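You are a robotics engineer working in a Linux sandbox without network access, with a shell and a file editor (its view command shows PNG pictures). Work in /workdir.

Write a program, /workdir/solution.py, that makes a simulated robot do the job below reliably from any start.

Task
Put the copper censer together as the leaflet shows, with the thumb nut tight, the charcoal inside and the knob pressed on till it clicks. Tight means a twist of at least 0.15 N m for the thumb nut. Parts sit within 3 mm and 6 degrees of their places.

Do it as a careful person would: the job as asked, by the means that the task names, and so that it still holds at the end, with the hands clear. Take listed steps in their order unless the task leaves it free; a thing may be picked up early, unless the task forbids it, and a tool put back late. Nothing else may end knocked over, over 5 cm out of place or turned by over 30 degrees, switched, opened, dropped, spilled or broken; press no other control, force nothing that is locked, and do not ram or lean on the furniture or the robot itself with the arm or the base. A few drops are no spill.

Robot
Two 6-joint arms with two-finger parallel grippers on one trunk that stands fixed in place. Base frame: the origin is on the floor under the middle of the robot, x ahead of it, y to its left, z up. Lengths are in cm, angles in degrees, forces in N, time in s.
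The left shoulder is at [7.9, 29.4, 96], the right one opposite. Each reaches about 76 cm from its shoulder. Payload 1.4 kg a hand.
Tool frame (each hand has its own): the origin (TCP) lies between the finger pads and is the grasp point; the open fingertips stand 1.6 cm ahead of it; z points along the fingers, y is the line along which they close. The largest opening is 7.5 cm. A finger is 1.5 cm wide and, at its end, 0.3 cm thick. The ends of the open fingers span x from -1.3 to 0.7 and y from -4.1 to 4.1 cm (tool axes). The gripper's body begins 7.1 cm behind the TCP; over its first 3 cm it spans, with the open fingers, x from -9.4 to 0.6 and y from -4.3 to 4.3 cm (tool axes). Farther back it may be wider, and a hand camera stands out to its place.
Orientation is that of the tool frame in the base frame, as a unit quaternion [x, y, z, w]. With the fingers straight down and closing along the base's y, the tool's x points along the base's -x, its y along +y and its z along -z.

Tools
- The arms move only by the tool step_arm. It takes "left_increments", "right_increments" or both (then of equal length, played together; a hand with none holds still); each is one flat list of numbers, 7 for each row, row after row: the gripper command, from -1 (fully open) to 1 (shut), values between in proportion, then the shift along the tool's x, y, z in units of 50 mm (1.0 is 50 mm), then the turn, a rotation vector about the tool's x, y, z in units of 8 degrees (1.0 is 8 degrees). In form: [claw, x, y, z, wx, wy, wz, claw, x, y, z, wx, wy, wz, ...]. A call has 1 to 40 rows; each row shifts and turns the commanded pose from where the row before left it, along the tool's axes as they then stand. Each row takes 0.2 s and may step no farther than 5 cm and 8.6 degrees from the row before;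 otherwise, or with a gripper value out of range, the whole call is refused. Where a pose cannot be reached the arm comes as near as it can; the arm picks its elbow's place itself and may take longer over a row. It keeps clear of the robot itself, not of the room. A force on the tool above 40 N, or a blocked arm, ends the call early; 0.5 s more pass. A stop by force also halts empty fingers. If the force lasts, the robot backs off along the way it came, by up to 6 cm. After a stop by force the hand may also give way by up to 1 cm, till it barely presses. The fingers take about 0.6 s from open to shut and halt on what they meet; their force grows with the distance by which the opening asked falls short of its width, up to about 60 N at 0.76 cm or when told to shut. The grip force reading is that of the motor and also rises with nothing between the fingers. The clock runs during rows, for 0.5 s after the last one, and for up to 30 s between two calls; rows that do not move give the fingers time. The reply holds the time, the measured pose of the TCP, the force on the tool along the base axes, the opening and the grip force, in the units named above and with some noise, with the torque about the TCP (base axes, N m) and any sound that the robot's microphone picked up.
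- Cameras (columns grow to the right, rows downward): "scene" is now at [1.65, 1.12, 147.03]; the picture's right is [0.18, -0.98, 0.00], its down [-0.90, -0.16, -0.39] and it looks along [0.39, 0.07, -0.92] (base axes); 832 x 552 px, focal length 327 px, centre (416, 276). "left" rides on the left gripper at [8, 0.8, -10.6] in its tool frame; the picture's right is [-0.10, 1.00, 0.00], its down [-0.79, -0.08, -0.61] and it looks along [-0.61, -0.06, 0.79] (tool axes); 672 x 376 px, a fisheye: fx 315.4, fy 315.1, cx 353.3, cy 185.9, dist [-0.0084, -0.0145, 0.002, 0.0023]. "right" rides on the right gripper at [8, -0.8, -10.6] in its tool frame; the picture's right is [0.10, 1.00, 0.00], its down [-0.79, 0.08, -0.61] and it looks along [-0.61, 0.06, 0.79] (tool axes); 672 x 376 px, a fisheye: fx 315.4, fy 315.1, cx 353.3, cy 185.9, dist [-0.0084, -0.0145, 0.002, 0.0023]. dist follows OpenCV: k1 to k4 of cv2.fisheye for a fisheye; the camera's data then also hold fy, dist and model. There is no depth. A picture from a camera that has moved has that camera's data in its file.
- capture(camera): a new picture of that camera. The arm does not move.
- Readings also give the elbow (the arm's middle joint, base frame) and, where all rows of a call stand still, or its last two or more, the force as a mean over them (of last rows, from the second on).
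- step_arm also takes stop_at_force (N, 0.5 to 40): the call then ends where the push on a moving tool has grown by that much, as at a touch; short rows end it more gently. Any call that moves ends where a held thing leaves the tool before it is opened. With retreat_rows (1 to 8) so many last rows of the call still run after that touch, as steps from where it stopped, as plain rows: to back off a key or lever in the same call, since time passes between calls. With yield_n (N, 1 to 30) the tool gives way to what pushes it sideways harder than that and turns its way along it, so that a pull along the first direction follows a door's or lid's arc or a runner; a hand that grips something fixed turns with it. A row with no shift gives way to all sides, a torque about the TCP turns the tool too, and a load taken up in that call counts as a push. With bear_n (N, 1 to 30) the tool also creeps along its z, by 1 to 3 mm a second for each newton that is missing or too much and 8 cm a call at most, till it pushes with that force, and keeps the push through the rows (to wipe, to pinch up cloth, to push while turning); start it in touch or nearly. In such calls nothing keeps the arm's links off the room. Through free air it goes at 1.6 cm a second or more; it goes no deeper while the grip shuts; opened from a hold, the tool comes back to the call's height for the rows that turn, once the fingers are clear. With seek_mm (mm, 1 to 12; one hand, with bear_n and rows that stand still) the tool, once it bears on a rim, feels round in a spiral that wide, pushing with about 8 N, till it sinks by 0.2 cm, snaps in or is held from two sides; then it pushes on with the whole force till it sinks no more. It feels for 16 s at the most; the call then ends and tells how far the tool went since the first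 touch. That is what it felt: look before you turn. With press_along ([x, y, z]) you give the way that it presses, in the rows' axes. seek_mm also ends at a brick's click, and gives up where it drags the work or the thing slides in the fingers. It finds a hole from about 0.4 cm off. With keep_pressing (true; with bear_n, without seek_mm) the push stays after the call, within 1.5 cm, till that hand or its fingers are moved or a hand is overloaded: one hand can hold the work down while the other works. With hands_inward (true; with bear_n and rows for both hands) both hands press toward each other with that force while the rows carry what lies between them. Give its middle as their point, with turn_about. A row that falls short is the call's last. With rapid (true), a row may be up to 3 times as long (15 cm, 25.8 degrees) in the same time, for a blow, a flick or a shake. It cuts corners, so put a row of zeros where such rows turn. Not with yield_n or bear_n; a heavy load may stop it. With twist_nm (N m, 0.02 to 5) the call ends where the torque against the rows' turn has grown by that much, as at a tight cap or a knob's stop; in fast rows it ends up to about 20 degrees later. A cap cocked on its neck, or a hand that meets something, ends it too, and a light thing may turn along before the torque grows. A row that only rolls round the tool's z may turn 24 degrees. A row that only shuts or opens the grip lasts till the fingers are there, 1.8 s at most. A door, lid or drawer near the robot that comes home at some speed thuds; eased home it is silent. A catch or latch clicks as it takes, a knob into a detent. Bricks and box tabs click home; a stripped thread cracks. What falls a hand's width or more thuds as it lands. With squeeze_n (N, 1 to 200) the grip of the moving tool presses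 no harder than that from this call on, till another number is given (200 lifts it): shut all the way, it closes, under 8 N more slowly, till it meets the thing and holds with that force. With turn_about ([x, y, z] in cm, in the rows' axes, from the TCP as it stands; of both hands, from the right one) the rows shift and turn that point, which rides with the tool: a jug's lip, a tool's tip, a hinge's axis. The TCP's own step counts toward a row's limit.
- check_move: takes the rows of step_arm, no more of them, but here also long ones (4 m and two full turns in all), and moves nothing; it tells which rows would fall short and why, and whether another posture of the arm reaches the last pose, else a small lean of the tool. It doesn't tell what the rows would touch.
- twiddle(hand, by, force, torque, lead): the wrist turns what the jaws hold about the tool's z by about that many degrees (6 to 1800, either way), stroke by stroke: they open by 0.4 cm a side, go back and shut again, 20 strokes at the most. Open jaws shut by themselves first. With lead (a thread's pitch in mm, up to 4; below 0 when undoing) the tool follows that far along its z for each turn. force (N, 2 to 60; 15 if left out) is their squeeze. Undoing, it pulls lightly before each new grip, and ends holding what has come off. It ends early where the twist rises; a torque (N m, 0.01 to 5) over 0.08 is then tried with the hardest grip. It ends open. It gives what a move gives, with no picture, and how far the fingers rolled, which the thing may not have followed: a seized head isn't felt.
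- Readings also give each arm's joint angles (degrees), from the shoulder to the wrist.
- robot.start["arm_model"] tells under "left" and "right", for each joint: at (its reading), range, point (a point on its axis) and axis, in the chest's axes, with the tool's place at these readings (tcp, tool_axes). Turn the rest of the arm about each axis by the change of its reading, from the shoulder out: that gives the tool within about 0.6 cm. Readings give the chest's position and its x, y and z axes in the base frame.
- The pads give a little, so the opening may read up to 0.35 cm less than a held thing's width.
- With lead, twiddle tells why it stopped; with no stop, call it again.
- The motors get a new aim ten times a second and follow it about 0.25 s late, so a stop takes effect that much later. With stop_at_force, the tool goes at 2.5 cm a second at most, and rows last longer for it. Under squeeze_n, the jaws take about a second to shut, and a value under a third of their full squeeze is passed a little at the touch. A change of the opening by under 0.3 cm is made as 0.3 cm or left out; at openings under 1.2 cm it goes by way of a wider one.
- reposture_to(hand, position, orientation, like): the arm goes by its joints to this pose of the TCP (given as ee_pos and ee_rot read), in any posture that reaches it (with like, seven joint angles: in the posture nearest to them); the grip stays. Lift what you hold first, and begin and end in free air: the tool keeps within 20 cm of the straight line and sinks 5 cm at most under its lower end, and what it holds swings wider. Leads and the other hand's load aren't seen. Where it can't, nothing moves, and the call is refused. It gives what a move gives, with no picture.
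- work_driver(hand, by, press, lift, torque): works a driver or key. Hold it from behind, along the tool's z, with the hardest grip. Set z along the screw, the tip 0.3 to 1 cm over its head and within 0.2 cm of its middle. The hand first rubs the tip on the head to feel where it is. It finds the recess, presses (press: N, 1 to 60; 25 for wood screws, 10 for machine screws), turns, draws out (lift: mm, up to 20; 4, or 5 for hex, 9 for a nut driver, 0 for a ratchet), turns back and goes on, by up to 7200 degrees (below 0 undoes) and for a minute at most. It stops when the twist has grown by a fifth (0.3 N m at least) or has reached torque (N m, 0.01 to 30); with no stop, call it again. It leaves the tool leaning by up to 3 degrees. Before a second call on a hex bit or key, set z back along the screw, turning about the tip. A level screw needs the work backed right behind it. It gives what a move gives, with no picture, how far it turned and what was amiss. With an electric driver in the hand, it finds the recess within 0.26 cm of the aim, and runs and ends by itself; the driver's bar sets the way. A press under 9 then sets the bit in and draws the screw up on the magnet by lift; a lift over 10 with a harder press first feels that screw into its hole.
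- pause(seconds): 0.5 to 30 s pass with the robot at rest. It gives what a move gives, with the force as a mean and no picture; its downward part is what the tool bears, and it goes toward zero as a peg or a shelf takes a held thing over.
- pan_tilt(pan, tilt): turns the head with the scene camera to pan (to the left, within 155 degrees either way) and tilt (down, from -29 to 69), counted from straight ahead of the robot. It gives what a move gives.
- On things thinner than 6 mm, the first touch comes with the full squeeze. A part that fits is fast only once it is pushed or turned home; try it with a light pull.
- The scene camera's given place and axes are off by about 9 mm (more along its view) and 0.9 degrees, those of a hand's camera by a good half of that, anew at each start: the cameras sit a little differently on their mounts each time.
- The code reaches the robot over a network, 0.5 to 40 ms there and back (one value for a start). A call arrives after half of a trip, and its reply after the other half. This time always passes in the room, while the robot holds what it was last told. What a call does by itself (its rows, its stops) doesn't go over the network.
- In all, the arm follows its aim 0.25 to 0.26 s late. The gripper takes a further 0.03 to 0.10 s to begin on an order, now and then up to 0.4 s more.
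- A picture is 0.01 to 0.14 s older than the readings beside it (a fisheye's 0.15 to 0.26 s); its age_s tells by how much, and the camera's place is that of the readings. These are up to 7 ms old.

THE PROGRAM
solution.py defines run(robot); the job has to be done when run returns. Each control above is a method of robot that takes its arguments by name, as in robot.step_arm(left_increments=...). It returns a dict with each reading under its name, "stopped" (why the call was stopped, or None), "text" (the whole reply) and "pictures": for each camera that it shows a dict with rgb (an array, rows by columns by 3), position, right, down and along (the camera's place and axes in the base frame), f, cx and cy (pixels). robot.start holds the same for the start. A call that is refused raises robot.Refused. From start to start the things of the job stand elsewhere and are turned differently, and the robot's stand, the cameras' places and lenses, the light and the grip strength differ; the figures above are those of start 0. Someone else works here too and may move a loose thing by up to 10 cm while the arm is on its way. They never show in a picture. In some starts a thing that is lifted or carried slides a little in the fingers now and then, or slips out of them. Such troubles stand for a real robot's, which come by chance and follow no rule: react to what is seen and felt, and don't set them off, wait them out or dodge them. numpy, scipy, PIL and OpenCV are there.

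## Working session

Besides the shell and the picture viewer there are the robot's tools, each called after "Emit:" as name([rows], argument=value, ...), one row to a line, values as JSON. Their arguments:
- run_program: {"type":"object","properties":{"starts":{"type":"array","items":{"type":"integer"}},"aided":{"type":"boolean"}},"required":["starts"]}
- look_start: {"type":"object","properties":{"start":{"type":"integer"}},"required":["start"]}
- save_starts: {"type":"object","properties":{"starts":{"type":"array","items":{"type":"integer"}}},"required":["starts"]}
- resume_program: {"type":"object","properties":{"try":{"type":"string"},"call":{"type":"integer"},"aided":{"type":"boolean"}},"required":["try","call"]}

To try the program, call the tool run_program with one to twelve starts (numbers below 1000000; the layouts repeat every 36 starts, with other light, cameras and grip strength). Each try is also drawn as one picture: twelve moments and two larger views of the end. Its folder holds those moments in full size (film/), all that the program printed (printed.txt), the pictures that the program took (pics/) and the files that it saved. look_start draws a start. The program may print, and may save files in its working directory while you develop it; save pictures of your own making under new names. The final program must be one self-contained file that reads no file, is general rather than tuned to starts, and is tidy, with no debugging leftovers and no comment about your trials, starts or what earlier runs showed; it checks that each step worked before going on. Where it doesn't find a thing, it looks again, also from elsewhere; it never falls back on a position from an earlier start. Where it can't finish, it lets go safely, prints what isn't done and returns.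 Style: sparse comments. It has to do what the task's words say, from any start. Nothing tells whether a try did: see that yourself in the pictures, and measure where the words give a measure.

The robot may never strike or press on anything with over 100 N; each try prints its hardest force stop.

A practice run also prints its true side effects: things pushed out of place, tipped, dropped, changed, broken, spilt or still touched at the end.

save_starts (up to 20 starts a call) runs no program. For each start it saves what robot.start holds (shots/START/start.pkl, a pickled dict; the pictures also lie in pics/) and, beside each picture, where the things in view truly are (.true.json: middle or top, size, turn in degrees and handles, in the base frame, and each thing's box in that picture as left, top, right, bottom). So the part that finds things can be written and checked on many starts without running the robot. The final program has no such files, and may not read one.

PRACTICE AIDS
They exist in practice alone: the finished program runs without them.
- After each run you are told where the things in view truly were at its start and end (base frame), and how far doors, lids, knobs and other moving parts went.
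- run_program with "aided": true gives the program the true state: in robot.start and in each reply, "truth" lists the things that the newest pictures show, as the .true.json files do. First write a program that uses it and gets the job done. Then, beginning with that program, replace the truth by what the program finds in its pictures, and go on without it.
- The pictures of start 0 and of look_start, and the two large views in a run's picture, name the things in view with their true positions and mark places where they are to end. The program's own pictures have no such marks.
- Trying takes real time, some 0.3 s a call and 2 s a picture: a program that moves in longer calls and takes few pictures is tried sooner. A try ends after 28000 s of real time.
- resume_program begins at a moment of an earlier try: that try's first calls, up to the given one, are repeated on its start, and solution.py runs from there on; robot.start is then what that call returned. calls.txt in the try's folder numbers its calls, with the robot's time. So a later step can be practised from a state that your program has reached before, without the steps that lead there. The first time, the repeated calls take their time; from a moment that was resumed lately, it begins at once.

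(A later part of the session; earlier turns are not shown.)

```bash
cd /workdir; ls; wc -l dev/*.py; cat build.sh; cat dev/x3.py
```

```text
build.sh
dev
dev_ctx5
dev_ctx6
ov.sh
ov2.sh
pics
runs
seg.sh
sh2.sh
shots
show.sh
solution.py
start0
    74 dev/base.py
   159 dev/bench.py
    87 dev/bundle.py
     3 dev/ck.py
     3 dev/ck_018_197.py
    61 dev/dbg.py
     4 dev/ed.py
    24 dev/errmodel.py
    49 dev/fingers.py
    49 dev/fingfit.py
   218 dev/hands.py
    86 dev/lib.py
    13 dev/looks.py
     3 dev/mkres.py
    17 dev/mont.py
   345 dev/motion.py
   196 dev/motion_old.py
   213 dev/plan.py
    44 dev/plantest.py
    20 dev/plot.py
    11 dev/seats.py
    21 dev/shapes.py
   156 dev/sight.py
    55 dev/survey.py
    21 dev/t1.py
    34 dev/t10.py
    26 dev/t11.py
    15 dev/t12.py
    18 dev/t13.py
    14 dev/t14.py
     8 dev/t15.py
    13 dev/t16.py
    15 dev/t2.py
     5 dev/t3.py
    25 dev/t4.py
    10 dev/t5.py
    21 dev/t6.py
    16 dev/t7.py
    14 dev/t8.py
    11 dev/t9.py
   332 dev/task.py
    13 dev/top.py
    16 dev/tq.py
   174 dev/vision.py
    37 dev/x1.py
    38 dev/x2.py
    11 dev/x3.py
    22 dev/x4.py
  2820 total
#!/bin/bash
cd /workdir/dev
cat motion.py vision.py shapes.py seats.py sight.py fingers.py survey.py bench.py plan.py hands.py task.py dbg.py $@ > ../solution.py
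python3 -c "import ast;ast.parse(open('/workdir/solution.py').read())"

def run(robot):
    B = Builder(robot); t0 = time.time()
    try:
        for what, *step in B.steps():
            dbg('STEP', what, round(time.time() - t0), round(time.process_time()))
            B.persist(*step)
        for arm in B.arms: B.park(arm)
        B.scene(); dbg('DONE', round(time.time() - t0), round(time.process_time()))
    except Trouble as e: print('TROUBLE', what, e); dbg('TROUBLE', e)
    finally: savelog()
```

```bash
cd /workdir; cat dev/motion.py dev/vision.py
```

```text
from collections import namedtuple

import numpy as np
import cv2
from scipy.spatial.transform import Rotation

TABLE = 74.0
UP = np.array([0.0, 0.0, 1.0])
MOVING = [0, 1, 3, 4, 5, 6]
PLAY = np.array([0.45, 0.038, 0.037, 0.95, 0.85, 0.85])
GIVE = np.array([0, 0.009, 0.005, 0.02, 0.03, 0.03])
FULL_OPEN = 7.5


def turn(v):
    return cv2.Rodrigues(np.asarray(v, float))[0]


def turn_of(R):
    return Rotation.from_matrix(R).as_rotvec()


def unit(v):
    return v / np.linalg.norm(v, axis=-1, keepdims=True)


def eased(rows):
    """Shares of a move, one for each row, slow at both ends."""
    n = int(1.4 * rows) + 1
    u = np.arange(1, n + 1) / n
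    return 0.25 * u + 0.75 * u * u * (3 - 2 * u)


def attitude(yaw, lean, bank=0.0):
    """Fingers down, then leaning by `lean` degrees toward the heading `yaw`."""
    R = Rotation.from_euler('ZXY', [yaw, bank, -lean], degrees=True).as_matrix()
    return R @ np.diag([-1.0, 1.0, -1.0])


class Trouble(Exception):
    pass


class Arm:
    """One arm. Poses are true ones, as far as its camera tells; moves make up for the play in each joint."""

    def __init__(self, link, name):
        self.link, self.name = link, name
        model = link.state['arm_model'][name]
        chest = np.array(link.state['chest position'], float)
        self.zero = np.array(model['at'])[MOVING]
        self.limits = np.array(model['range'])[MOVING]
        self.points = np.array(model['point'])[MOVING] + chest
        self.axes = unit(np.array(model['axis'])[MOVING])
        self.tcp = np.array(model['tcp']) + chest
        self.tool = Rotation.from_matrix(np.array(model['tool_axes']).T).as_matrix()
        self.base = self.points[0, :2]
        self.side = 1 if self.base[1] > 0 else -1
        self.claw = -1.0
        self.shift, self.twist = np.zeros(3), np.zeros(3)
        self.sag, self.stiffness, self.weight = np.zeros(6), np.ones(6), 0.0
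        self.doubt = np.diag(np.r_[[0.5] * 3, [0.05] * 3] ** 2)
        self.load = self.hold = self.hold_seen = self.style = self.mount = self.grey = self.view = None
        self.read()
        self.aim, self.seen_from = self.q.copy(), self.p

    def chain(self, q):
        """The tool's pose as the motors tell it, with each joint's axis and a point on that."""
        R, t, axes, points = np.eye(3), np.zeros(3), [], []
        for a, p, d in zip(self.axes, self.points, np.radians(q - self.zero)):
            axes.append(R @ a)
            points.append(R @ p + t)
            Q = turn(a * d)
            t, R = t + R @ (p - Q @ p), R @ Q
        return R @ self.tcp + t, R @ self.tool, np.array(axes), np.array(points)

    def jacobian(self, q):
        p, R, axes, points = self.chain(q)
        return p + self.shift, turn(self.twist @ axes[3:]) @ R, np.vstack([np.cross(axes, p - points).T, axes.T])

    def fk(self, q):
        p, R, axes, _ = self.chain(q)
        return p + self.shift, turn(self.twist @ axes[3:]) @ R

    def ik(self, p, R, q=None, spare=0.0):
        """Joint angles for a pose, or None where it is out of reach."""
        q = np.array([-self.side * self.heading(p), 25, 90, 55, 90, 0] if q is None else q, float)
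        weight = np.array([1, 1, 1, 20, 20, 20.0])
        low, high = self.limits[:, 0] + 2 + spare, self.limits[:, 1] - 2 - spare
        low[2] = 24 + 6 * spare
        for _ in range(25):
            p0, R0, J = self.jacobian(q)
            e, J = np.r_[p - p0, turn_of(R @ R0.T)] * weight, J * weight[:, None]
            if np.abs(e).max() < 2e-3:
                return q
            d = np.degrees(np.linalg.solve(J.T @ J + 0.05 * np.eye(6), J.T @ e))
            q = np.clip(q + d * min(1, 25 / np.abs(d).max()), low, high)
        return None

    def heading(self, p):
        return np.degrees(np.arctan2(p[1] - self.base[1], p[0] - self.base[0]))

    def read(self):
        """Take the readings; the TCP's and the elbow's places refine the rounded joint angles."""
        s, n = self.link.state, self.name
        q = np.array(s[n + '_joint angles'])[MOVING]
        p, R, axes, points = self.chain(q)
        elbow = np.zeros((3, 6))
        elbow[:, :2] = np.cross(axes[:2], points[2] - points[:2]).T
        read = Rotation.from_quat(s[n + '_ee_rot']).as_matrix()
        A = np.vstack([np.cross(axes, p - points).T / 0.01, axes.T / 7e-4, elbow / 0.015, np.eye(6) / 5e-4])
        b = np.r_[(s[n + '_ee_pos'] - p) / 0.01, turn_of(read @ R.T) / 7e-4,
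                  (s[n + '_elbow'] - points[2]) / 0.015, np.zeros(6)]
        self.q = q + np.degrees(np.linalg.lstsq(A, b, rcond=None)[0])
        self.p, self.R = self.fk(self.q)
        self.width = s[n + '_gripper_width']

    def correct(self, shift, twist):
        self.shift = self.shift + shift
        self.twist = self.twist + np.linalg.solve(self.chain(self.q)[2][3:].T, twist)
        self.p, self.R = self.fk(self.q)

    def spot(self, point):
        """Where a point that is given in tool axes stands."""
        return self.p + self.R @ point

    def held(self):
        return self.hold.moved(self.R, self.p)

    def play(self, aims, **options):
        """Send a list of joint aims as rows."""
        for i in range(0, len(aims), 40):
            rows, (p0, R0) = [], self.chain(self.aim)[:2]
            for q in aims[i:i + 40]:
                p, R = self.chain(q)[:2]
                rows += [self.claw, *(R0.T @ (p - p0) / 5), *(np.degrees(turn_of(R0.T @ R)) / 8)]
                p0, R0 = p, R
            stopped = self.link.call('step_arm', **{self.name + '_increments': [float(v) for v in rows]}, **options)['stopped']
            self.aim = self.q.copy() if stopped else q
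            self.check_load('left the tool' in (stopped or ''))
            if stopped:
                raise Trouble(stopped)

    def check_load(self, lost=False):
        if self.load and (lost or self.width < 0.5 * GRIPS[self.load.name].width):
            name, self.load, self.hold = self.load.name, None, None
            self.bear(0)
            raise Trouble(f'the {NAMES[name]} slipped out of the fingers')

    def bear(self, weight):
        self.sag = self.sag + GIVE * self.jacobian(self.q)[2][2] * (weight - self.weight)
        self.weight = weight

    def usual_play(self, q):
        """Each joint's play; at the shoulder and the elbow it grows with the load that they bear."""
        p, _, _, points = self.chain(q)
        play = PLAY.copy()
        play[1:3] *= np.maximum(np.linalg.norm((p - points[1:3])[:, :2], axis=1), 18) * (1 + self.weight / 30)
        return play

    def follow(self, path, free=True, force=0.0):
        """Run through a joint path, leading each joint by its play in the way that it goes; press down with `force`."""
        start, begun, path = self.q.copy(), self.p, np.array(path)
        idle = np.abs(path - start).max(0) < 0.15
        lead = self.aim - start - self.sag + GIVE * self.jacobian(start)[2][2] * force
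        anchor, aims = start.copy(), []
        for q in path:
            going, play = np.abs(q - anchor) > 0.06, self.usual_play(q) * self.stiffness
            wanted = np.where(going, np.sign(q - anchor) * play, np.clip(lead, -play, play))
            lead = lead + np.clip(wanted * ~idle - lead, -2.5, 2.5)
            anchor = np.where(going, q, anchor)
            aims.append(np.where(idle, start, q) + self.sag + lead - GIVE * self.jacobian(q)[2][2] * force)
        self.play(self.in_steps(aims + aims[-1:]))
        if free:
            late = path[-1] - (path[-4] if len(path) > 3 else start)
            driven = ~idle & (np.abs(late) > 0.15) & (np.sign(late) == np.sign(lead))
            off = self.aim - self.q - self.sag
            slid = idle & (np.abs(self.q - start) > 0.3)
            miss = np.where(driven, path[-1] - self.q, off - np.clip(off, -1.3 * play, 1.3 * play) * ~slid)
            share = np.where(driven, np.clip(np.linalg.norm(self.p - begun) / 15, 0.2, 0.7), 0.7)
            self.sag = self.sag + (0.7 + share) / 2 * miss
            self.stiffness = np.clip(self.stiffness * (1 + np.sign(lead) * (0.7 - share) / 2 * miss / play), 0.6, 1.5)

    def in_steps(self, aims):
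        out, last = [], self.aim
        for q in aims:
            (p0, R0), (p1, R1) = self.fk(last), self.fk(q)
            n = int(max(np.linalg.norm(p1 - p0) / 4.5, np.degrees(np.linalg.norm(turn_of(R0.T @ R1))) / 8)) + 1
            out += [last + (q - last) * (k + 1) / n for k in range(n)]
            last = q
        return out

    def line(self, p, R, step, q=None):
        """Joint path along a straight line, eased at both ends; None where part of it is out of reach."""
        q = self.q if q is None else q
        p0, R0 = self.fk(q)
        w = turn_of(R @ R0.T)
        path = []
        for u in eased(max(np.linalg.norm(p - p0) / step, np.degrees(np.linalg.norm(w)) / (2.0 + step))):
            q = self.ik(p0 + u * (p - p0), turn(u * w) @ R0, q)
            if q is None:
                return None
            path.append(q)
        return path

    def sweep(self, goal, step=3.0, q=None):
        """Joint path straight in the joints."""
        q = self.q if q is None else q
        rows = max(np.linalg.norm(self.fk(goal)[0] - self.fk(q)[0]) / step, np.abs(goal - q).max() / (2.0 + step))
        return [q + u * (goal - q) for u in eased(rows)]

    def way(self, p, R, step, q=None):
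        """A straight line where the arm can follow one, else a sweep; None where the pose is out of reach."""
        goal = self.ik(p, R)
        return self.line(p, R, step, q) or (None if goal is None else self.sweep(goal, step, q))

    def orbit(self, centre, roll, p, R, rise=0.0, step=8):
        """Joint path that turns the pose (p, R) about an upright axis till the hand's roll is about `roll`."""
        path, q, angle = [], self.q, self.roll() - roll
        off, askew = self.p - p, turn_of(self.R @ R.T)
        for u in eased(abs(angle) / step):
            Q, fade = turn(np.radians(angle) * u * UP), max(1 - 2 * u, 0)
            q = self.ik(centre + Q @ (p + fade * off - centre) + UP * rise * u, Q @ turn(fade * askew) @ R, q)
            if q is None:
                break
            path.append(q)
        if not path:
            raise Trouble(f'the {self.name} arm has no room to turn')
        return path

    def roll(self):
        """The last joint's angle, clockwise as the hand looks."""
        return self.q[5] * np.sign(self.axes[5] @ self.tool[:, 2])

    def yaw(self):
        return np.degrees(np.arctan2(-self.R[0, 1], self.R[1, 1]))

    def go(self, p, R, step=1.5, free=True):
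        path = self.way(p, R, step)
        if path is None:
            raise Trouble(f'the {self.name} arm cannot reach {np.round(p, 1)}')
        self.follow(path, free)

    def turns_to(self, point, goal):
        """The turns of the shoulder and the wrist alone that bring a point of the tool (tool axes) to `goal`."""
        q = self.q.copy()
        for _ in range(4):
            p, R, J = self.jacobian(q)
            J = J[:3] + np.cross(J[3:].T, R @ point).T
            q[[1, 3, 4]] += np.degrees(np.linalg.solve(J[:, [1, 3, 4]], goal - p - R @ point))
        return q - self.q

    def nudge(self, point, goal, within=0.05, tries=6):
        """Set the wrist so that the shoulder alone will lower a point to `goal`. A run-up makes joints stop truly."""
        for _ in range(tries):
            need = self.turns_to(point, goal) * [0, 0, 0, 1, 1, 0]
            need *= np.abs(need) > np.degrees(within / 24)
            if not need.any():
                return
            back = np.where(np.abs(need) < 1.5, need - 2.0 * (need != 0), 0)
            rows = int(np.abs(need - back).max() / 0.7) + 1
            self.follow([self.q + back * u for u in (0.5, 1, 1) if back.any()]
                        + [self.q + back + (need - back) * min(k / rows, 1) for k in range(1, rows + 2)])
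            dbg('      nudge', need[3:5], '->', self.turns_to(point, goal)[3:5], 'stiff', self.stiffness[3:5])

    def dip(self, point, z, force=4.0):
        """Take a point to the level z by the shoulder alone, on an arc that the other joints' play cannot spoil."""
        way = np.sign(self.spot(point)[2] - z)
        for first in (True, False, False, False, False):
            lever = -self.jacobian(self.q)[2][2, 1]
            left = way * np.degrees((self.spot(point)[2] - z) / lever)
            beyond = way * (self.aim - self.q - self.sag)[1] - self.usual_play(self.q)[1] * self.stiffness[1]
            spare = force * lever * GIVE[1] - beyond
            if left < 0.2 or spare < 0.15:
                break
            if first:
                rows = int(left / 0.45) + 2
                self.follow([self.q + way * left * (k + 1) / rows * np.eye(6)[1] for k in range(rows)], False)
            else:
                self.play([self.aim + way * min(left + 0.2, spare, 0.7) * np.eye(6)[1]] * 2)
            dbg('      dip', (self.p + self.R @ point)[2] - z, 'aim-q', (self.aim - self.q)[1], 'sag', self.sag[1], 'play', self.usual_play(self.q)[1] * self.stiffness[1])

    def place(self, point, goal, within, level):
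        """Bring a point to `goal` in free air, to `within` sideways and to `level` in height."""
        for _ in range(4):
            miss = self.spot(point) - goal
            if abs(miss[2]) > level:
                self.nudge(point, goal, 2 * within, 1)
                self.dip(point, goal[2])
            elif np.linalg.norm(miss[:2]) > within:
                self.nudge(point, goal + UP * miss[2], 0.7 * within, 2)

    def stir(self, small, large, turns=2):
        """Lead the wrist round a spiral from `small` to `large` degrees, and back to where it began."""
        u = np.arange(1, 6 * turns + 1) / (6 * turns)
        angle = 2 * np.pi * (turns * u + large)
        aims = np.tile(self.aim, (len(u) + 2, 1))
        aims[:-2, 3:5] += (small + (large - small) * u[:, None]) * np.c_[np.cos(angle), np.sin(angle)]
        self.play(list(aims))

    def push(self, way, rows=2):
        """Move the aim by `way`, whatever the arm does: it gives way, so this sets how hard it presses."""
        step = np.degrees(np.linalg.solve(self.jacobian(self.q)[2], np.r_[way, 0, 0, 0]))
        self.play([self.aim + step * (k + 1) / rows for k in range(rows)])

    def press(self, point, force):
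        """Push straight down with a point of the tool: each joint's aim leads by what its share of the force needs."""
        _, R, J = self.jacobian(self.q)
        lever = -(J[:3] + np.cross(J[3:].T, R @ point).T)[2]
        load = GIVE * lever * force
        goal = self.q + self.sag + load + np.clip(load, -self.usual_play(self.q), self.usual_play(self.q))
        self.play([self.aim + u * (goal - self.aim) for u in eased(max(np.abs(goal - self.aim).max(), 2))])

    def rest(self):
        """Wait till the arm has stopped creeping."""
        for _ in range(4):
            before = self.p
            self.link.call('pause', seconds=0.5)
            self.check_load()
            if np.linalg.norm(self.p - before) < 0.06:
                break

    def grip(self, width, squeeze=200, rows=2):
        self.claw = float(np.clip(1 - 2 * width / FULL_OPEN, -1, 1))
        self.play([self.aim] * rows, squeeze_n=squeeze)


class Link:
    """The robot, with its newest readings."""

    def __init__(self, robot):
        self.robot, self.state, self.arms, self.heard = robot, robot.start, [], ''
        self.arms = [Arm(self, 'left'), Arm(self, 'right')]

    def call(self, control, **arguments):
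        try:
            reply = getattr(self.robot, control)(**arguments)
        except self.robot.Refused as refusal:
            raise Trouble(f'{control} was refused: {refusal}') from refusal
        self.heard += str(reply.get('heard', ''))
        if 'left_ee_pos' in reply:
            self.state = reply
            for arm in self.arms:
                arm.read()
        return reply


class Camera:
    """A picture with the place of the camera that took it."""

    def __init__(self, shot):
        self.rgb = np.asarray(shot['rgb'], np.float32)
        self.size = np.array(self.rgb.shape[1::-1])
        self.at = np.array(shot['position'], float)
        self.R = Rotation.from_matrix(np.array([shot['right'], shot['down'], shot['along']]).T).as_matrix()
        self.f = np.array([shot['f'], shot.get('fy', shot['f'])])
        self.centre = np.array([shot['cx'], shot['cy']])
        self.dist = np.array(shot['dist']) if shot.get('model') == 'fisheye' else None

    def bend(self, angle):
        return angle * (1 + sum(k * angle ** (2 * i + 2) for i, k in enumerate(self.dist)))

    def project(self, points):
        c = (points - self.at) @ self.R
        if self.dist is None:
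            return c[..., :2] / np.maximum(c[..., 2:], 1e-3) * self.f + self.centre
        r = np.maximum(np.hypot(c[..., :1], c[..., 1:2]), 1e-9)
        return c[..., :2] / r * self.bend(np.minimum(np.arctan2(r, c[..., 2:]), 1.5)) * self.f + self.centre

    def rays(self, pixels):
        m = (pixels - self.centre) / self.f
        if self.dist is None:
            return unit(np.concatenate([m, np.ones_like(m[..., :1])], -1)) @ self.R.T
        r = np.maximum(np.linalg.norm(m, axis=-1, keepdims=True), 1e-9)
        angle = r.copy()
        for _ in range(6):
            angle += r - self.bend(angle)
        return np.concatenate([m / r * np.sin(angle), np.cos(angle)], -1) @ self.R.T

    def sees(self, pixels, margin=3):
        inside = np.all((pixels >= margin) & (pixels < self.size - margin), -1)
        if self.dist is not None:
            inside &= np.linalg.norm((pixels - self.centre) / self.f, axis=-1) < 1.03
        return inside


def sample(image, pixels):
    pixels = pixels.astype(np.float32)
    return cv2.remap(image, pixels[..., 0], pixels[..., 1], cv2.INTER_LINEAR, borderMode=cv2.BORDER_REPLICATE)


class Shape:
    """A solid of revolution. Each piece is a material with its profile (r, z), run with the solid on the left."""

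    def __init__(self, *pieces, creases=(), solid=True, mark=None):
        a, b, stuff, joined = [], [], [], []
        for material, profile in pieces:
            profile = np.array(profile, float).reshape(-1, 2)
            a += list(profile[:-1])
            b += list(profile[1:])
            stuff += [material] * (len(profile) - 1)
            joined += [True] * (len(profile) - 2) + [False]
        self.solid, self.mark, self.creases = solid, mark, np.array(creases, float).reshape(-1, 2)
        self.a, self.b, self.stuff = np.array(a), np.array(b), np.array(stuff)
        self.run = unit(self.b - self.a)
        self.normal = np.c_[self.run[:, 1], -self.run[:, 0]]
        self.radius, self.height = np.maximum(self.a, self.b).max(0)
        self.corners = [i for i in np.flatnonzero(joined) if self.run[i] @ self.normal[i + 1] > 0]

    def hit(self, eye, rays):
        """Distance along each ray to the surface and the piece of the profile that it meets; in the shape's frame."""
        d = rays[:, None, :]
        nr, nz = self.normal.T
        c = (self.normal * self.a).sum(1)
        g0, g1 = c - nz * eye[2], -nz * d[..., 2]
        A = nr ** 2 * (d[..., 0] ** 2 + d[..., 1] ** 2) - g1 ** 2
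        B = nr ** 2 * (d[..., 0] * eye[0] + d[..., 1] * eye[1]) - g0 * g1
        C = nr ** 2 * (eye[0] ** 2 + eye[1] ** 2) - g0 ** 2
        square = np.where(np.abs(nr) < 1e-6, 0, B * B - A * C)
        root = np.sqrt(np.maximum(square, 0))
        best = np.full(A.shape, np.inf)
        for sign in (-1, 1):
            t = (-B + sign * root) / np.where(np.abs(A) < 1e-12, 1e-12, A)
            r = np.hypot(eye[0] + t * d[..., 0], eye[1] + t * d[..., 1]) - self.a[:, 0]
            z = eye[2] + t * d[..., 2] - self.a[:, 1]
            along = r * self.run[:, 0] + z * self.run[:, 1]
            on = (square >= 0) & (t > 0) & (np.abs(r * nr + z * nz) < 1e-4)
            on &= (along >= 0) & (along <= np.linalg.norm(self.b - self.a, axis=1))
            best = np.where(on, np.minimum(best, t), best)
        return best.min(1), best.argmin(1)

    def edges(self, eye, gap):
        """Points where an edge may show, with tangent, outward way, piece of the profile and whether it is a crease."""
        rho, phi0 = max(np.hypot(eye[0], eye[1]), 1e-6), np.arctan2(eye[1], eye[0])
        nr, nz = self.normal.T
        level = nr * self.a[:, 0] - nz * (eye[2] - self.a[:, 1])
        out = []

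        def add(r, z, phi, n, circle, i, crease):
            c, s, o = np.cos(phi + phi0), np.sin(phi + phi0), np.ones_like(phi)
            tangent = [-s, c, 0 * o] if circle else [self.run[i, 0] * c, self.run[i, 0] * s, self.run[i, 1] * o]
            out.append(np.c_[r * c, r * s, z * o, *tangent, n[0] * c, n[0] * s, n[1] * o, i * o, crease * o])

        def around(r):
            n = max(12, int(2 * np.pi * r / gap))
            return (np.arange(n) + 0.5) * 2 * np.pi / n

        for i in self.corners:
            phi = around(self.b[i, 0])
            phi = phi[(nr[i] * rho * np.cos(phi) > level[i]) != (nr[i + 1] * rho * np.cos(phi) > level[i + 1])]
            add(*self.b[i], phi, self.normal[i] + self.normal[i + 1], True, i, False)
        for i in np.flatnonzero((nr > 0.05) & (np.abs(level) < nr * rho)):
            n = int(np.linalg.norm(self.b[i] - self.a[i]) / gap + 0.5)
            r, z = (self.a[i] + (np.arange(n)[:, None] + 0.5) / max(n, 1) * (self.b[i] - self.a[i])).T
            for sign in (-1, 1):
                add(r, z, np.full(n, sign * np.arccos(level[i] / (nr[i] * rho))), self.normal[i], False, i, False)
        for r, z in self.creases:
            add(r, z, around(max(r, 0.6)), (-1, 0), True, np.linalg.norm(self.b - (r, z), axis=1).argmin(), True)
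        out = np.vstack(out)
        return out[:, :3], out[:, 3:6], out[:, 6:9], out[:, 9].astype(int), out[:, 10] > 0


class Body:
    """A shape standing at `at` (the middle of its underside), with its axis along `up`."""

    def __init__(self, shape, at, up=UP):
        self.shape, self.at, self.up = shape, np.array(at, float), unit(np.array(up, float))

    def axes(self):
        x = unit(np.cross([0.0, 1.0, 0.0] if abs(self.up[1]) < 0.9 else UP, self.up))
        return np.c_[x, np.cross(self.up, x), self.up]

    def point(self, height):
        return self.at + height * self.up

    def middle(self):
        return self.point(self.shape.height / 2)

    def top(self):
        return self.at[2] + self.shape.height

    def moved(self, R, shift):
        return Body(self.shape, R @ self.at + shift, R @ self.up)

    def hit(self, eye, rays):
        R = self.axes()
        return self.shape.hit((eye - self.at) @ R, rays @ R)

    def overlaps(self, other, eye):
        ways = [body.middle() - eye for body in (self, other)]
        sizes = [np.hypot(body.shape.radius, body.shape.height / 2) for body in (self, other)]
        spread = sum(np.arcsin(min(size / np.linalg.norm(way), 1)) for size, way in zip(sizes, ways))
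        return unit(ways[0]) @ unit(ways[1]) > np.cos(spread)

    def outline(self, cam, others=(), gap=2.5):
        """Visible edge points: in space, in the picture, their outward normals there, materials, and creases."""
        R = self.axes()
        pixel = np.linalg.norm(self.middle() - cam.at) / cam.f[0]
        X, tangent, way, piece, crease = self.shape.edges((cam.at - self.at) @ R, gap * pixel)
        X, tangent, way = X @ R.T + self.at, tangent @ R.T, way @ R.T
        far = np.linalg.norm(X - cam.at, axis=1)
        out = unit(np.cross(tangent, X - cam.at))
        out *= np.where((out * way).sum(1) < 0, -1, 1)[:, None]
        keep = self.hit(cam.at, unit(X - cam.at + out * 0.004 * ~crease[:, None]))[0] > far - 0.12
        behind, what = self.hit(cam.at, unit(X + 1.5 * pixel * out - cam.at))
        stuff = self.shape.stuff[piece]
        keep &= crease | np.isinf(behind) | (self.shape.stuff[what] != stuff)
        for other in filter(lambda other: self.overlaps(other, cam.at), others):
            for step in (-2, 2):
                behind, what = other.hit(cam.at, unit(X + step * pixel * out - cam.at))
                keep &= behind > far
                if step > 0:
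                    keep &= crease | np.isinf(behind) | (other.shape.stuff[what] != stuff)
        uv = cam.project(X)
        along = unit(cam.project(X + 0.01 * tangent) - uv + 1e-12)
        normal = np.c_[along[:, 1], -along[:, 0]]
        normal *= np.sign(((cam.project(X + 0.01 * out) - uv) * normal).sum(1))[:, None]
        keep &= cam.sees(uv)
        return X[keep], uv[keep], normal[keep], stuff[keep], crease[keep]
```

```bash
cd /workdir; cat dev/shapes.py dev/seats.py dev/sight.py dev/fingers.py dev/survey.py
```

```text
SHAPES = {
    'foot': Shape(('green', [0, 0, 5.29, 0, 5.59, 0.31, 5.59, 1.56, 4.89, 2.24, 3.6, 2.4, 0.29, 2.4]), ('brass', [0.29, 2.4,
                  0.29, 9.11, 0.19, 9.29, 0, 9.29]), solid=False),
    'stem': Shape(('wood', [0.36, 0, 1.39, 0, 1.39, 0.84, 0.98, 1.28, 1.27, 1.87, 1.27, 2.08, 0.98, 2.65, 1.4, 3.12,
                  1.4, 3.97, 0.36, 3.97, 0.36, 0]), creases=[0.36, 3.97]),
    'dish': Shape(('brass', [1, 0, 2.76, 0, 2.8, 1.18, 2.63, 1.18, 2.59, 0.22, 0.31, 0.22, 0.31, 0, 1, 0])),
    'bowl': Shape(('copper', [0.28, 0, 1.6, 0, 1.6, 0.4, 1.1, 0.8, 1.1, 1.2, 2.75, 1.37, 3.81, 2.16, 4.29, 3.02, 4.66,
                  3.94, 4.84, 4.96, 4.5, 4.96, 4.41, 3.94, 4.04, 3.02, 2.8, 1.79, 0.28, 1.79, 0.28, 0]), creases=[4.5,
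                  4.96, 0.28, 1.79]),
    'nut': Shape(('brass', [0.29, 0, 0.93, 0, 0.93, 0.49, 1.37, 0.49, 1.37, 1.25, 1.24, 1.38, 0.29, 1.38, 0.29, 0]),
                  creases=[0.29, 1.38]),
    'pan': Shape(('black', [0, 2.57, 2.3, 2.57, 2.3, 0, 2.48, 0, 2.47, 3.27, 2.3, 3.27, 2.3, 2.77, 0, 2.77]),
                 mark=(2.7, 0.18, -1, 0.4)),
    'disc': Shape(('black', [0, 0, 1.55, 0, 1.64, 0.09, 1.64, 1.19, 1.55, 1.28, 0, 1.28]), mark=(1.11, 1.6, 1, 1.0)),
    'lid': Shape(('copper', [0, 0, 4.46, 0, 4.46, 0.56, 4.94, 0.56, 4.94, 0.78, 4.65, 0.78, 4.36, 1.9, 3.5, 2.98,
                  2.65, 3.62, 0.84, 4.1]), ('brass', [0.84, 4.1, 0.84, 5.57, 0.35, 5.57, 0.35, 6.32, 0.23, 6.47, 0,
                  6.47])),
    'knob': Shape(('wood', [0, 0, 1.01, 0, 1.23, 0.37, 1.23, 1.62, 0.56, 2.42, 0, 2.5])),
}
SEATS = {'foot': 0.0, 'stem': 2.4, 'dish': 6.4, 'bowl': 6.67, 'nut': 8.45, 'pan': 8.45, 'disc': 11.22, 'lid': 11.07,
         'knob': 16.68}
ROD, PAN_RIM = 9.29, 0.5
DEPTHS = {'lid': 0.22, 'knob': 0.35}
NAMES = {'foot': 'foot', 'stem': 'stem', 'dish': 'ash dish', 'bowl': 'bowl', 'nut': 'thumb nut', 'pan': 'fire pan',
         'disc': 'charcoal', 'lid': 'lid', 'knob': 'knob'}
PITCH, STROKE, TURNING_WIDTH, TIGHT = 0.1, 104, 4.0, 0.15
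BY_SIZE = ('foot', 'lid', 'bowl', 'dish', 'pan', 'stem', 'disc', 'nut', 'knob')
SUPPORTS = {'pan': 'bowl', 'disc': 'pan', 'lid': 'bowl', 'knob': 'lid'}
SLACK = {'pan': 0.17, 'disc': 0.19, 'lid': 0.22, 'knob': 0.25}
THREADED = ('stem', 'dish', 'bowl')


def ramp(x, a, b):
    return np.clip((x - a) / (b - a), 0, 1)


def table_colour(cam):
    """The grey of the table's middle, which the other colours are measured against."""
    grid = np.stack(np.meshgrid(np.arange(43, 55, 0.5), np.arange(-20, 20, 0.5), [TABLE]), -1).reshape(1, -1, 3)
    uv = cam.project(grid)
    px = sample(cv2.blur(cam.rgb, (3, 3)), uv)[cam.sees(uv)]
    px = px[px.mean(1) > 0.6 * np.percentile(px.mean(1), 75)]
    tint = np.log((px[:, 0] + px[:, 1] + 8) / (px[:, 2] + 4))
    return np.median(px[tint <= np.percentile(tint, 50)], 0)


def materials(cam, grey):
    """For each material, a map of how much each pixel looks like it."""
    c = np.log((cv2.GaussianBlur(cam.rgb, (0, 0), 0.7) + 4) / (grey + 4)).astype(np.float32)
    u, v, light = c[..., 0] - c[..., 1], c[..., 1] - c[..., 2], c[..., 1]
    yellow = ramp(v - 1.3 * u, 0.12, 0.32)
    red = ramp(u, 0.14, 0.22) * (1 - yellow)
    shiny = u + 0.25 * light
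    smooth = cv2.GaussianBlur(np.dstack([u, v]), (0, 0), 1.0)
    return {'green': ramp(u, -0.035, -0.075) * ramp(v, 0.03, 0.09) * ramp(light, -1.1, -0.8),
            'brass': yellow * ramp(u, 0.0, 0.08),
            'copper': red * ramp(shiny, 0.12, 0.24),
            'wood': red * ramp(shiny, 0.36, 0.22) * ramp(light, -0.25, -0.5),
            'black': ramp(light, -0.65, -0.9) * ramp(u, 0.2, 0.1),
            'light': light, 'red': u,
            'table': ramp(np.abs(smooth[..., 0]), 0.09, 0.05) * ramp(np.abs(smooth[..., 1]), 0.08, 0.05)
            * ramp(light, -0.8, -0.6) * ramp(light, 0.3, 0.2)}


def stuff_along(cam, stuff, pixels):
    out = np.zeros(pixels.shape[:2], np.float32)
    for material in set(stuff):
        out[stuff == material] = sample(cam.looks[material], pixels[stuff == material])
    return out


def stuff_across(cam, stuff, inner, outer):
    """How much both sides of an edge look like its material.

    A shadow is lighter than a black part beside it, and copper is redder than a black part that mirrors it."""
    (dark, light), (tint, red) = ([sample(cam.looks[key], side) for side in (inner, outer)] for key in ('light', 'red'))
    black = (stuff == 'black')[:, None]
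    mirroring = black * ramp(dark, -1.2, -1.6) * ramp(tint, 0.6, 0.45) * ramp(red - tint, 0.08, 0.2)
    alike = np.where(black, ramp(light - dark, 0.4, 0.15), 1)
    return np.maximum(stuff_along(cam, stuff, inner), mirroring), stuff_along(cam, stuff, outer) * alike


def search(cam, bodies, reach, others=(), scales=(1.0,)):
    """Slide the bodies' outline over the picture, up to `reach` cm; gives the best score and the shift in space."""
    uv, normal, stuff, core = [], [], [], []
    for body in bodies:
        _, at, out, material, crease = body.outline(cam, [b for b in [*bodies, *others] if b is not body])
        uv, normal, stuff = [*uv, *at[~crease]], [*normal, *out[~crease]], [*stuff, *material[~crease]]
        core += list((at[~crease] + cam.project(body.middle())) / 2)
    if len(uv) < 12:
        return None, np.zeros(3)
    uv, normal, stuff, core = (np.array(v)[::1 + len(uv) // 90] for v in (uv, normal, stuff, core))
    middle = np.mean([body.middle() for body in bodies], 0)
    far, centre = np.linalg.norm(middle - cam.at), cam.project(middle)
    pixel = far / cam.f[0]
    band = np.clip(0.14 * max(body.shape.radius for body in bodies) / pixel, 1.5, 4)
    n = min(int(reach / pixel / (0.6 * band)) + 1, 60)
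    steps = np.arange(-n, n + 1) * 0.6 * band
    shifts = np.stack(np.meshgrid(steps, steps), -1).reshape(1, -1, 2)
    best = (-1.0, None, None)
    for scale in scales:
        at, deep = (centre + (p - centre) * scale for p in (uv, core))
        inner, outer = stuff_across(cam, stuff, *((at + side * band * normal)[:, None] + shifts for side in (-1, 1)))
        within = stuff_along(cam, stuff, deep[:, None] + shifts)
        shown = 1 - sample(cam.hidden, at[:, None] + shifts)
        share = 0.25 * (len(bodies) == 1 and bodies[0].shape.solid)
        score = (shown * ((1 - share) * inner + share * within - outer)).sum(0)
        score /= np.maximum(shown.sum(0), 0.45 * len(at))
        if score.max() > best[0]:
            best = (float(score.max()), shifts[0, score.argmax()], scale)
    score, shift, scale = best
    return score, cam.at + cam.rays(centre + shift) * far / scale - middle


def match(cam, body, others, reach):
    """Look across the outline for the picture's edges; gives the points, normals, offsets in pixels and weights."""
    X, uv, normal, stuff, crease = body.outline(cam, others)
    keep = sample(cam.hidden, uv[None])[0] < 0.5 if len(X) else slice(None)
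    X, uv, normal, stuff, crease = X[keep], uv[keep], normal[keep], stuff[keep], crease[keep]
    if not len(X):
        return X, normal, np.zeros(0), np.zeros(0), crease
    s = np.arange(-reach - 3, reach + 3.1, 0.5)
    line = uv[:, None] + s[:, None] * normal[:, None]
    beside = normal[:, None, ::-1] * [1, -1]
    colour = sum(sample(cam.rgb, line + k * beside) for k in (-1, 0, 1)) / 3
    change = colour[:, 8:-4] - colour[:, 4:-8]
    slope = np.linalg.norm(colour[:, 2:] - colour[:, :-2], axis=2)
    slope = cv2.GaussianBlur(slope, (5, 1), 1.0)
    inside, outside = stuff_across(cam, stuff, line[:, 1:-11], line[:, 11:-1])
    fits = np.where(crease[:, None], inside * ramp(-change.sum(2) / (colour[:, 4:-8].sum(2) + 20), 0.03, 0.3),
                    np.clip(inside - outside, 0, 1))
    mid = slope[:, 5:-5]
    peak = (mid >= slope[:, 4:-6]) & (mid > slope[:, 6:-4])
    merit = peak * fits * np.sqrt(mid) * np.exp(-0.5 * (s[6:-6] / reach) ** 2)
    rows, k = np.arange(len(X)), merit.argmax(1)
    a, b, c = (slope[rows, k + 5 + i] for i in (-1, 0, 1))
    offset = s[k + 6] + 0.25 * (a - c) / np.minimum(a - 2 * b + c, -1e-6)
    weight = (merit[rows, k] > 0) * ramp(fits[rows, k], 0.15, 0.6) * ramp(b, 2, 9)
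    return X, normal, np.where(weight > 0, offset, 0), weight, crease


def pull(cam, X, normal):
    """How many pixels each edge point moves along its normal for each cm that it moves in space."""
    uv = cam.project(X)
    return np.stack([((cam.project(X + 1e-3 * e) - uv) * normal).sum(1) * 1e3 for e in np.eye(3)], 1)


def on_edges(offset, weight, crease):
    """How many points of an outline lie on an edge of the picture."""
    return ((weight > 0.05) & (np.abs(offset) < 1.0) & ~crease).sum()


def evidence(cam, body, others, reach):
    """The edges found for a body: points, pulls, offsets, weights for a fit, and the share that fits."""
    X, normal, offset, weight, crease = match(cam, body, others, reach)
    share = on_edges(offset, weight, crease) / max((~crease).sum(), 15)
    weight = weight / (1 + (offset / (0.25 * reach)) ** 2) ** 2
    return X, pull(cam, X, normal), offset, weight / 0.4 ** 2 / (1 + weight.sum() / 50), share


def fit_body(cam, body, others, loose, tilt, reaches=(6, 4, 3, 2, 2)):
    """Fit a body's place and axis to the picture, within about `loose` cm and `tilt` degrees of where it is."""
    prior = np.diag(1 / np.r_[np.ones(3) * loose, np.ones(3) * np.radians(tilt)] ** 2)
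    middle, x = body.middle(), np.zeros(6)
    for reach in (*reaches, 0):
        fitted = body.moved(turn(x[3:]), middle + x[:3] - turn(x[3:]) @ middle)
        if reach:
            X, G, offset, weight, share = evidence(cam, fitted, others, reach)
            J = np.c_[G, np.cross(X - middle - x[:3], G)]
            x += np.linalg.solve(J.T @ (J * weight[:, None]) + prior, J.T @ (weight * offset) - prior @ x)
    return fitted, share


def find_mark(cam, part):
    """The level shift at which the picture best shows a black part's round mark, and how clearly."""
    height, radius, sign, reach = part.shape.mark
    steps = np.arange(-reach, reach, 0.025)
    shifts = np.stack(np.meshgrid(steps, steps, [0]), -1).reshape(-1, 1, 3)
    shifts = shifts[np.linalg.norm(shifts[:, 0], axis=1) < reach]
    blue = np.log(cv2.GaussianBlur(cam.rgb[..., 2], (0, 0), 0.7) + 4)
    circles = [cam.project(part.point(height) + shifts + ring(48) @ part.axes().T * (radius + band)) for band in (-0.09, 0.09)]
    shown = 1 - sample(cam.hidden, circles[1])
    contrast = (shown * np.tanh(4 * sign * (sample(blue, circles[0]) - sample(blue, circles[1])))).sum(1)
    contrast /= np.maximum(shown.sum(1), 24)
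    best = contrast > contrast.max() - 0.01
    return np.median(shifts[best, 0], 0), contrast.max()


FINGER = np.array([[0.86, 0.18, 1.3], [0.86, 0.62, -1.3], [0.86, 2.35, -5.6],
                   [-0.14, 0.0, 1.25], [-2.64, 0.0, -1.3], [-7.04, 0.1, -5.6]])


def finger_corners(side, width):
    """The outer edge on the camera's side, then the inner edge on the far side; from the tip up, in tool axes."""
    return (FINGER + [0, width / 2, 0]) * [1, side, 1]


def find_mount(cam, p, R, width):
    """How far the camera sits from its stated place (tool axes), from the fingers' outline; with the contrast found."""
    points, normals = [], []
    for side in (1, -1):
        v = finger_corners(side, width) @ R.T + p
        middle = cam.project(v[[1, 4]]).mean(0)
        for a, b in ((v[0], v[1]), (v[1], (v[1] + v[2]) / 2), (v[3] * 0.7 + v[4] * 0.3, v[4])):
            line = a + np.linspace(0.05, 0.95, 10)[:, None] * (b - a)
            across = unit(cam.project(b) - cam.project(a))[::-1] * [1, -1]
            points.append(line)
            normals.append(np.tile(across * np.sign(across @ (cam.project(line[5]) - middle)), (10, 1)))
    points, normals = np.vstack(points), np.vstack(normals)
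    grey = cv2.GaussianBlur(cam.rgb.mean(2), (0, 0), 0.6)
    best, score = np.zeros(3), 0.0
    for step, n, band in ((0.15, 10, 3.0), (0.05, 7, 1.5), (0.02, 5, 1.0)):
        k = np.arange(-n, n + 1) * step
        shifts = best + np.stack(np.meshgrid(k, k, k), -1).reshape(-1, 3)
        uv = cam.project(points - (shifts @ R.T)[:, None])
        inner, outer = sample(grey, uv - band * normals), sample(grey, uv + band * normals)
        contrast = ((outer - inner) / (outer + inner + 10)).mean(1)
        best, score = shifts[contrast.argmax()], max(score, contrast.max())
    return best, score


def finger_mask(cam, p, R, width):
    mask = np.zeros(cam.rgb.shape[:2], np.uint8)
    u = np.linspace(0, 1, 8)[:, None]
    for side in (1, -1):
        v = finger_corners(side, width)
        v = np.vstack([v, v[:3] * [1, 0, 1] + [0, side * width / 2, 0]]).reshape(3, 3, 3)
        for a, b in zip(u[:-1], u[1:]):
            for k, stretch in ((0, 1.0), (1, 1.3)):
                piece = np.vstack([v[:, k] + stretch * t * (v[:, k + 1] - v[:, k]) for t in (a, b)])
                cv2.fillConvexPoly(mask, cv2.convexHull(np.int32(cam.project(piece @ R.T + p).round())), 1)
    y = np.linspace(-1, 1, 15) * (width / 2 + 3)
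    body = np.r_[np.c_[0.7 + 0 * y, y, -6.2 + 0 * y], np.c_[0.7 + 0 * y, -y, -14 + 0 * y]]
    cv2.fillPoly(mask, [np.int32(cam.project(body @ R.T + p))], 1)
    return cv2.dilate(mask, cv2.getStructuringElement(cv2.MORPH_ELLIPSE, (7, 7))).astype(np.float32)


def on_level(cam, point, z):
    """Where the ray through a point meets the level z."""
    return cam.at + (point - cam.at) * (z - cam.at[2]) / (point[2] - cam.at[2])


def ring(n):
    angle = np.arange(n) * 2 * np.pi / n
    return np.c_[np.cos(angle), np.sin(angle), 0 * angle]


def table_around(cam, body):
    """The share of the ground round a body that looks like the table."""
    rings = np.stack([body.at + ring(24) * (body.shape.radius + gap) for gap in (1.2, 2.2)])
    free = np.isinf(body.hit(cam.at, unit(rings.reshape(-1, 3) - cam.at))[0])
    return float(sample(cam.looks['table'], cam.project(rings)).ravel()[free].mean())


def find_on_table(cam, group, known):
    """Where the scene picture best shows a group of bodies (the first on the table), apart from known ones."""
    base = group[0]
    best, half = (0.55 if base.shape.solid else 0.4, None), UP * np.mean([b.middle()[2] - TABLE for b in group])
    tile = np.stack(np.meshgrid(np.arange(-4, 4.1, 0.5), np.arange(-4, 4.1, 0.5), [min(half[2], 2.5)]), -1)[:, :, 0]
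    for x in np.arange(25, 78, 7.0):
        for y in np.arange(-56, 57, 7.0):
            at = np.array([x, y, TABLE])
            uv = cam.project(at + tile)
            if (sample(cam.looks[base.shape.stuff[0]], uv) * cam.sees(uv)).sum() < 4:
                continue
            for reach, scales in ((4.0, (1.0,)), (0.8, (0.95, 1.05))):
                score, shift = search(cam, [b.moved(np.eye(3), at - base.at) for b in group], reach, scales=scales)
                at = on_level(cam, at + shift + half, TABLE + half[2]) - half
            ray = unit(at + half - cam.at)[None]
            if score and score > best[0] and all(np.isinf(other.hit(cam.at, ray)[0][0]) for other in known):
                score *= ramp(table_around(cam, Body(base.shape, at)), 0.1, 0.45)
                best = max(best, (score, at), key=lambda b: b[0])
    return best[1]


def find_bounds(cam, parts):
    """The table's front edge (x), the span of y that surely is table, and the leaflet's foot (x, least y, most y)."""
    low = min(part.at[1] - part.shape.radius for part in parts)
    high = max(part.at[1] + part.shape.radius for part in parts)
    xs, ys = np.arange(18, 85, 0.5), np.arange(low - 5, high + 5, 0.5)
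    uv = cam.project(np.stack(np.meshgrid(xs, ys, [TABLE], indexing='ij'), -1)[:, :, 0])
    table = sample(cam.looks['table'], uv)[:, np.abs(ys - (low + high) / 2) < 20].mean(1) > 0.8
    front = min([part.at[0] - part.shape.radius for part in parts] + list(xs[table][:1] + 2.0))
    colour = sample(cv2.blur(cam.rgb, (3, 3)), uv) / cam.grey
    paper = (colour.min(2) > 1.05) & (colour[..., 1] > 1.13) & (xs > front + 15)[:, None]
    rows = np.flatnonzero(paper.sum(1) > 40)
    if not len(rows):
        return front, (low, high), (max(part.at[0] + part.shape.radius for part in parts), low, high)
    span = ys[paper[rows[0]:rows[0] + 6].mean(0) > 0.5]
    return front, (low, high), (xs[rows[0]] - 1.0, np.median(span) - 24, np.median(span) + 24)
```

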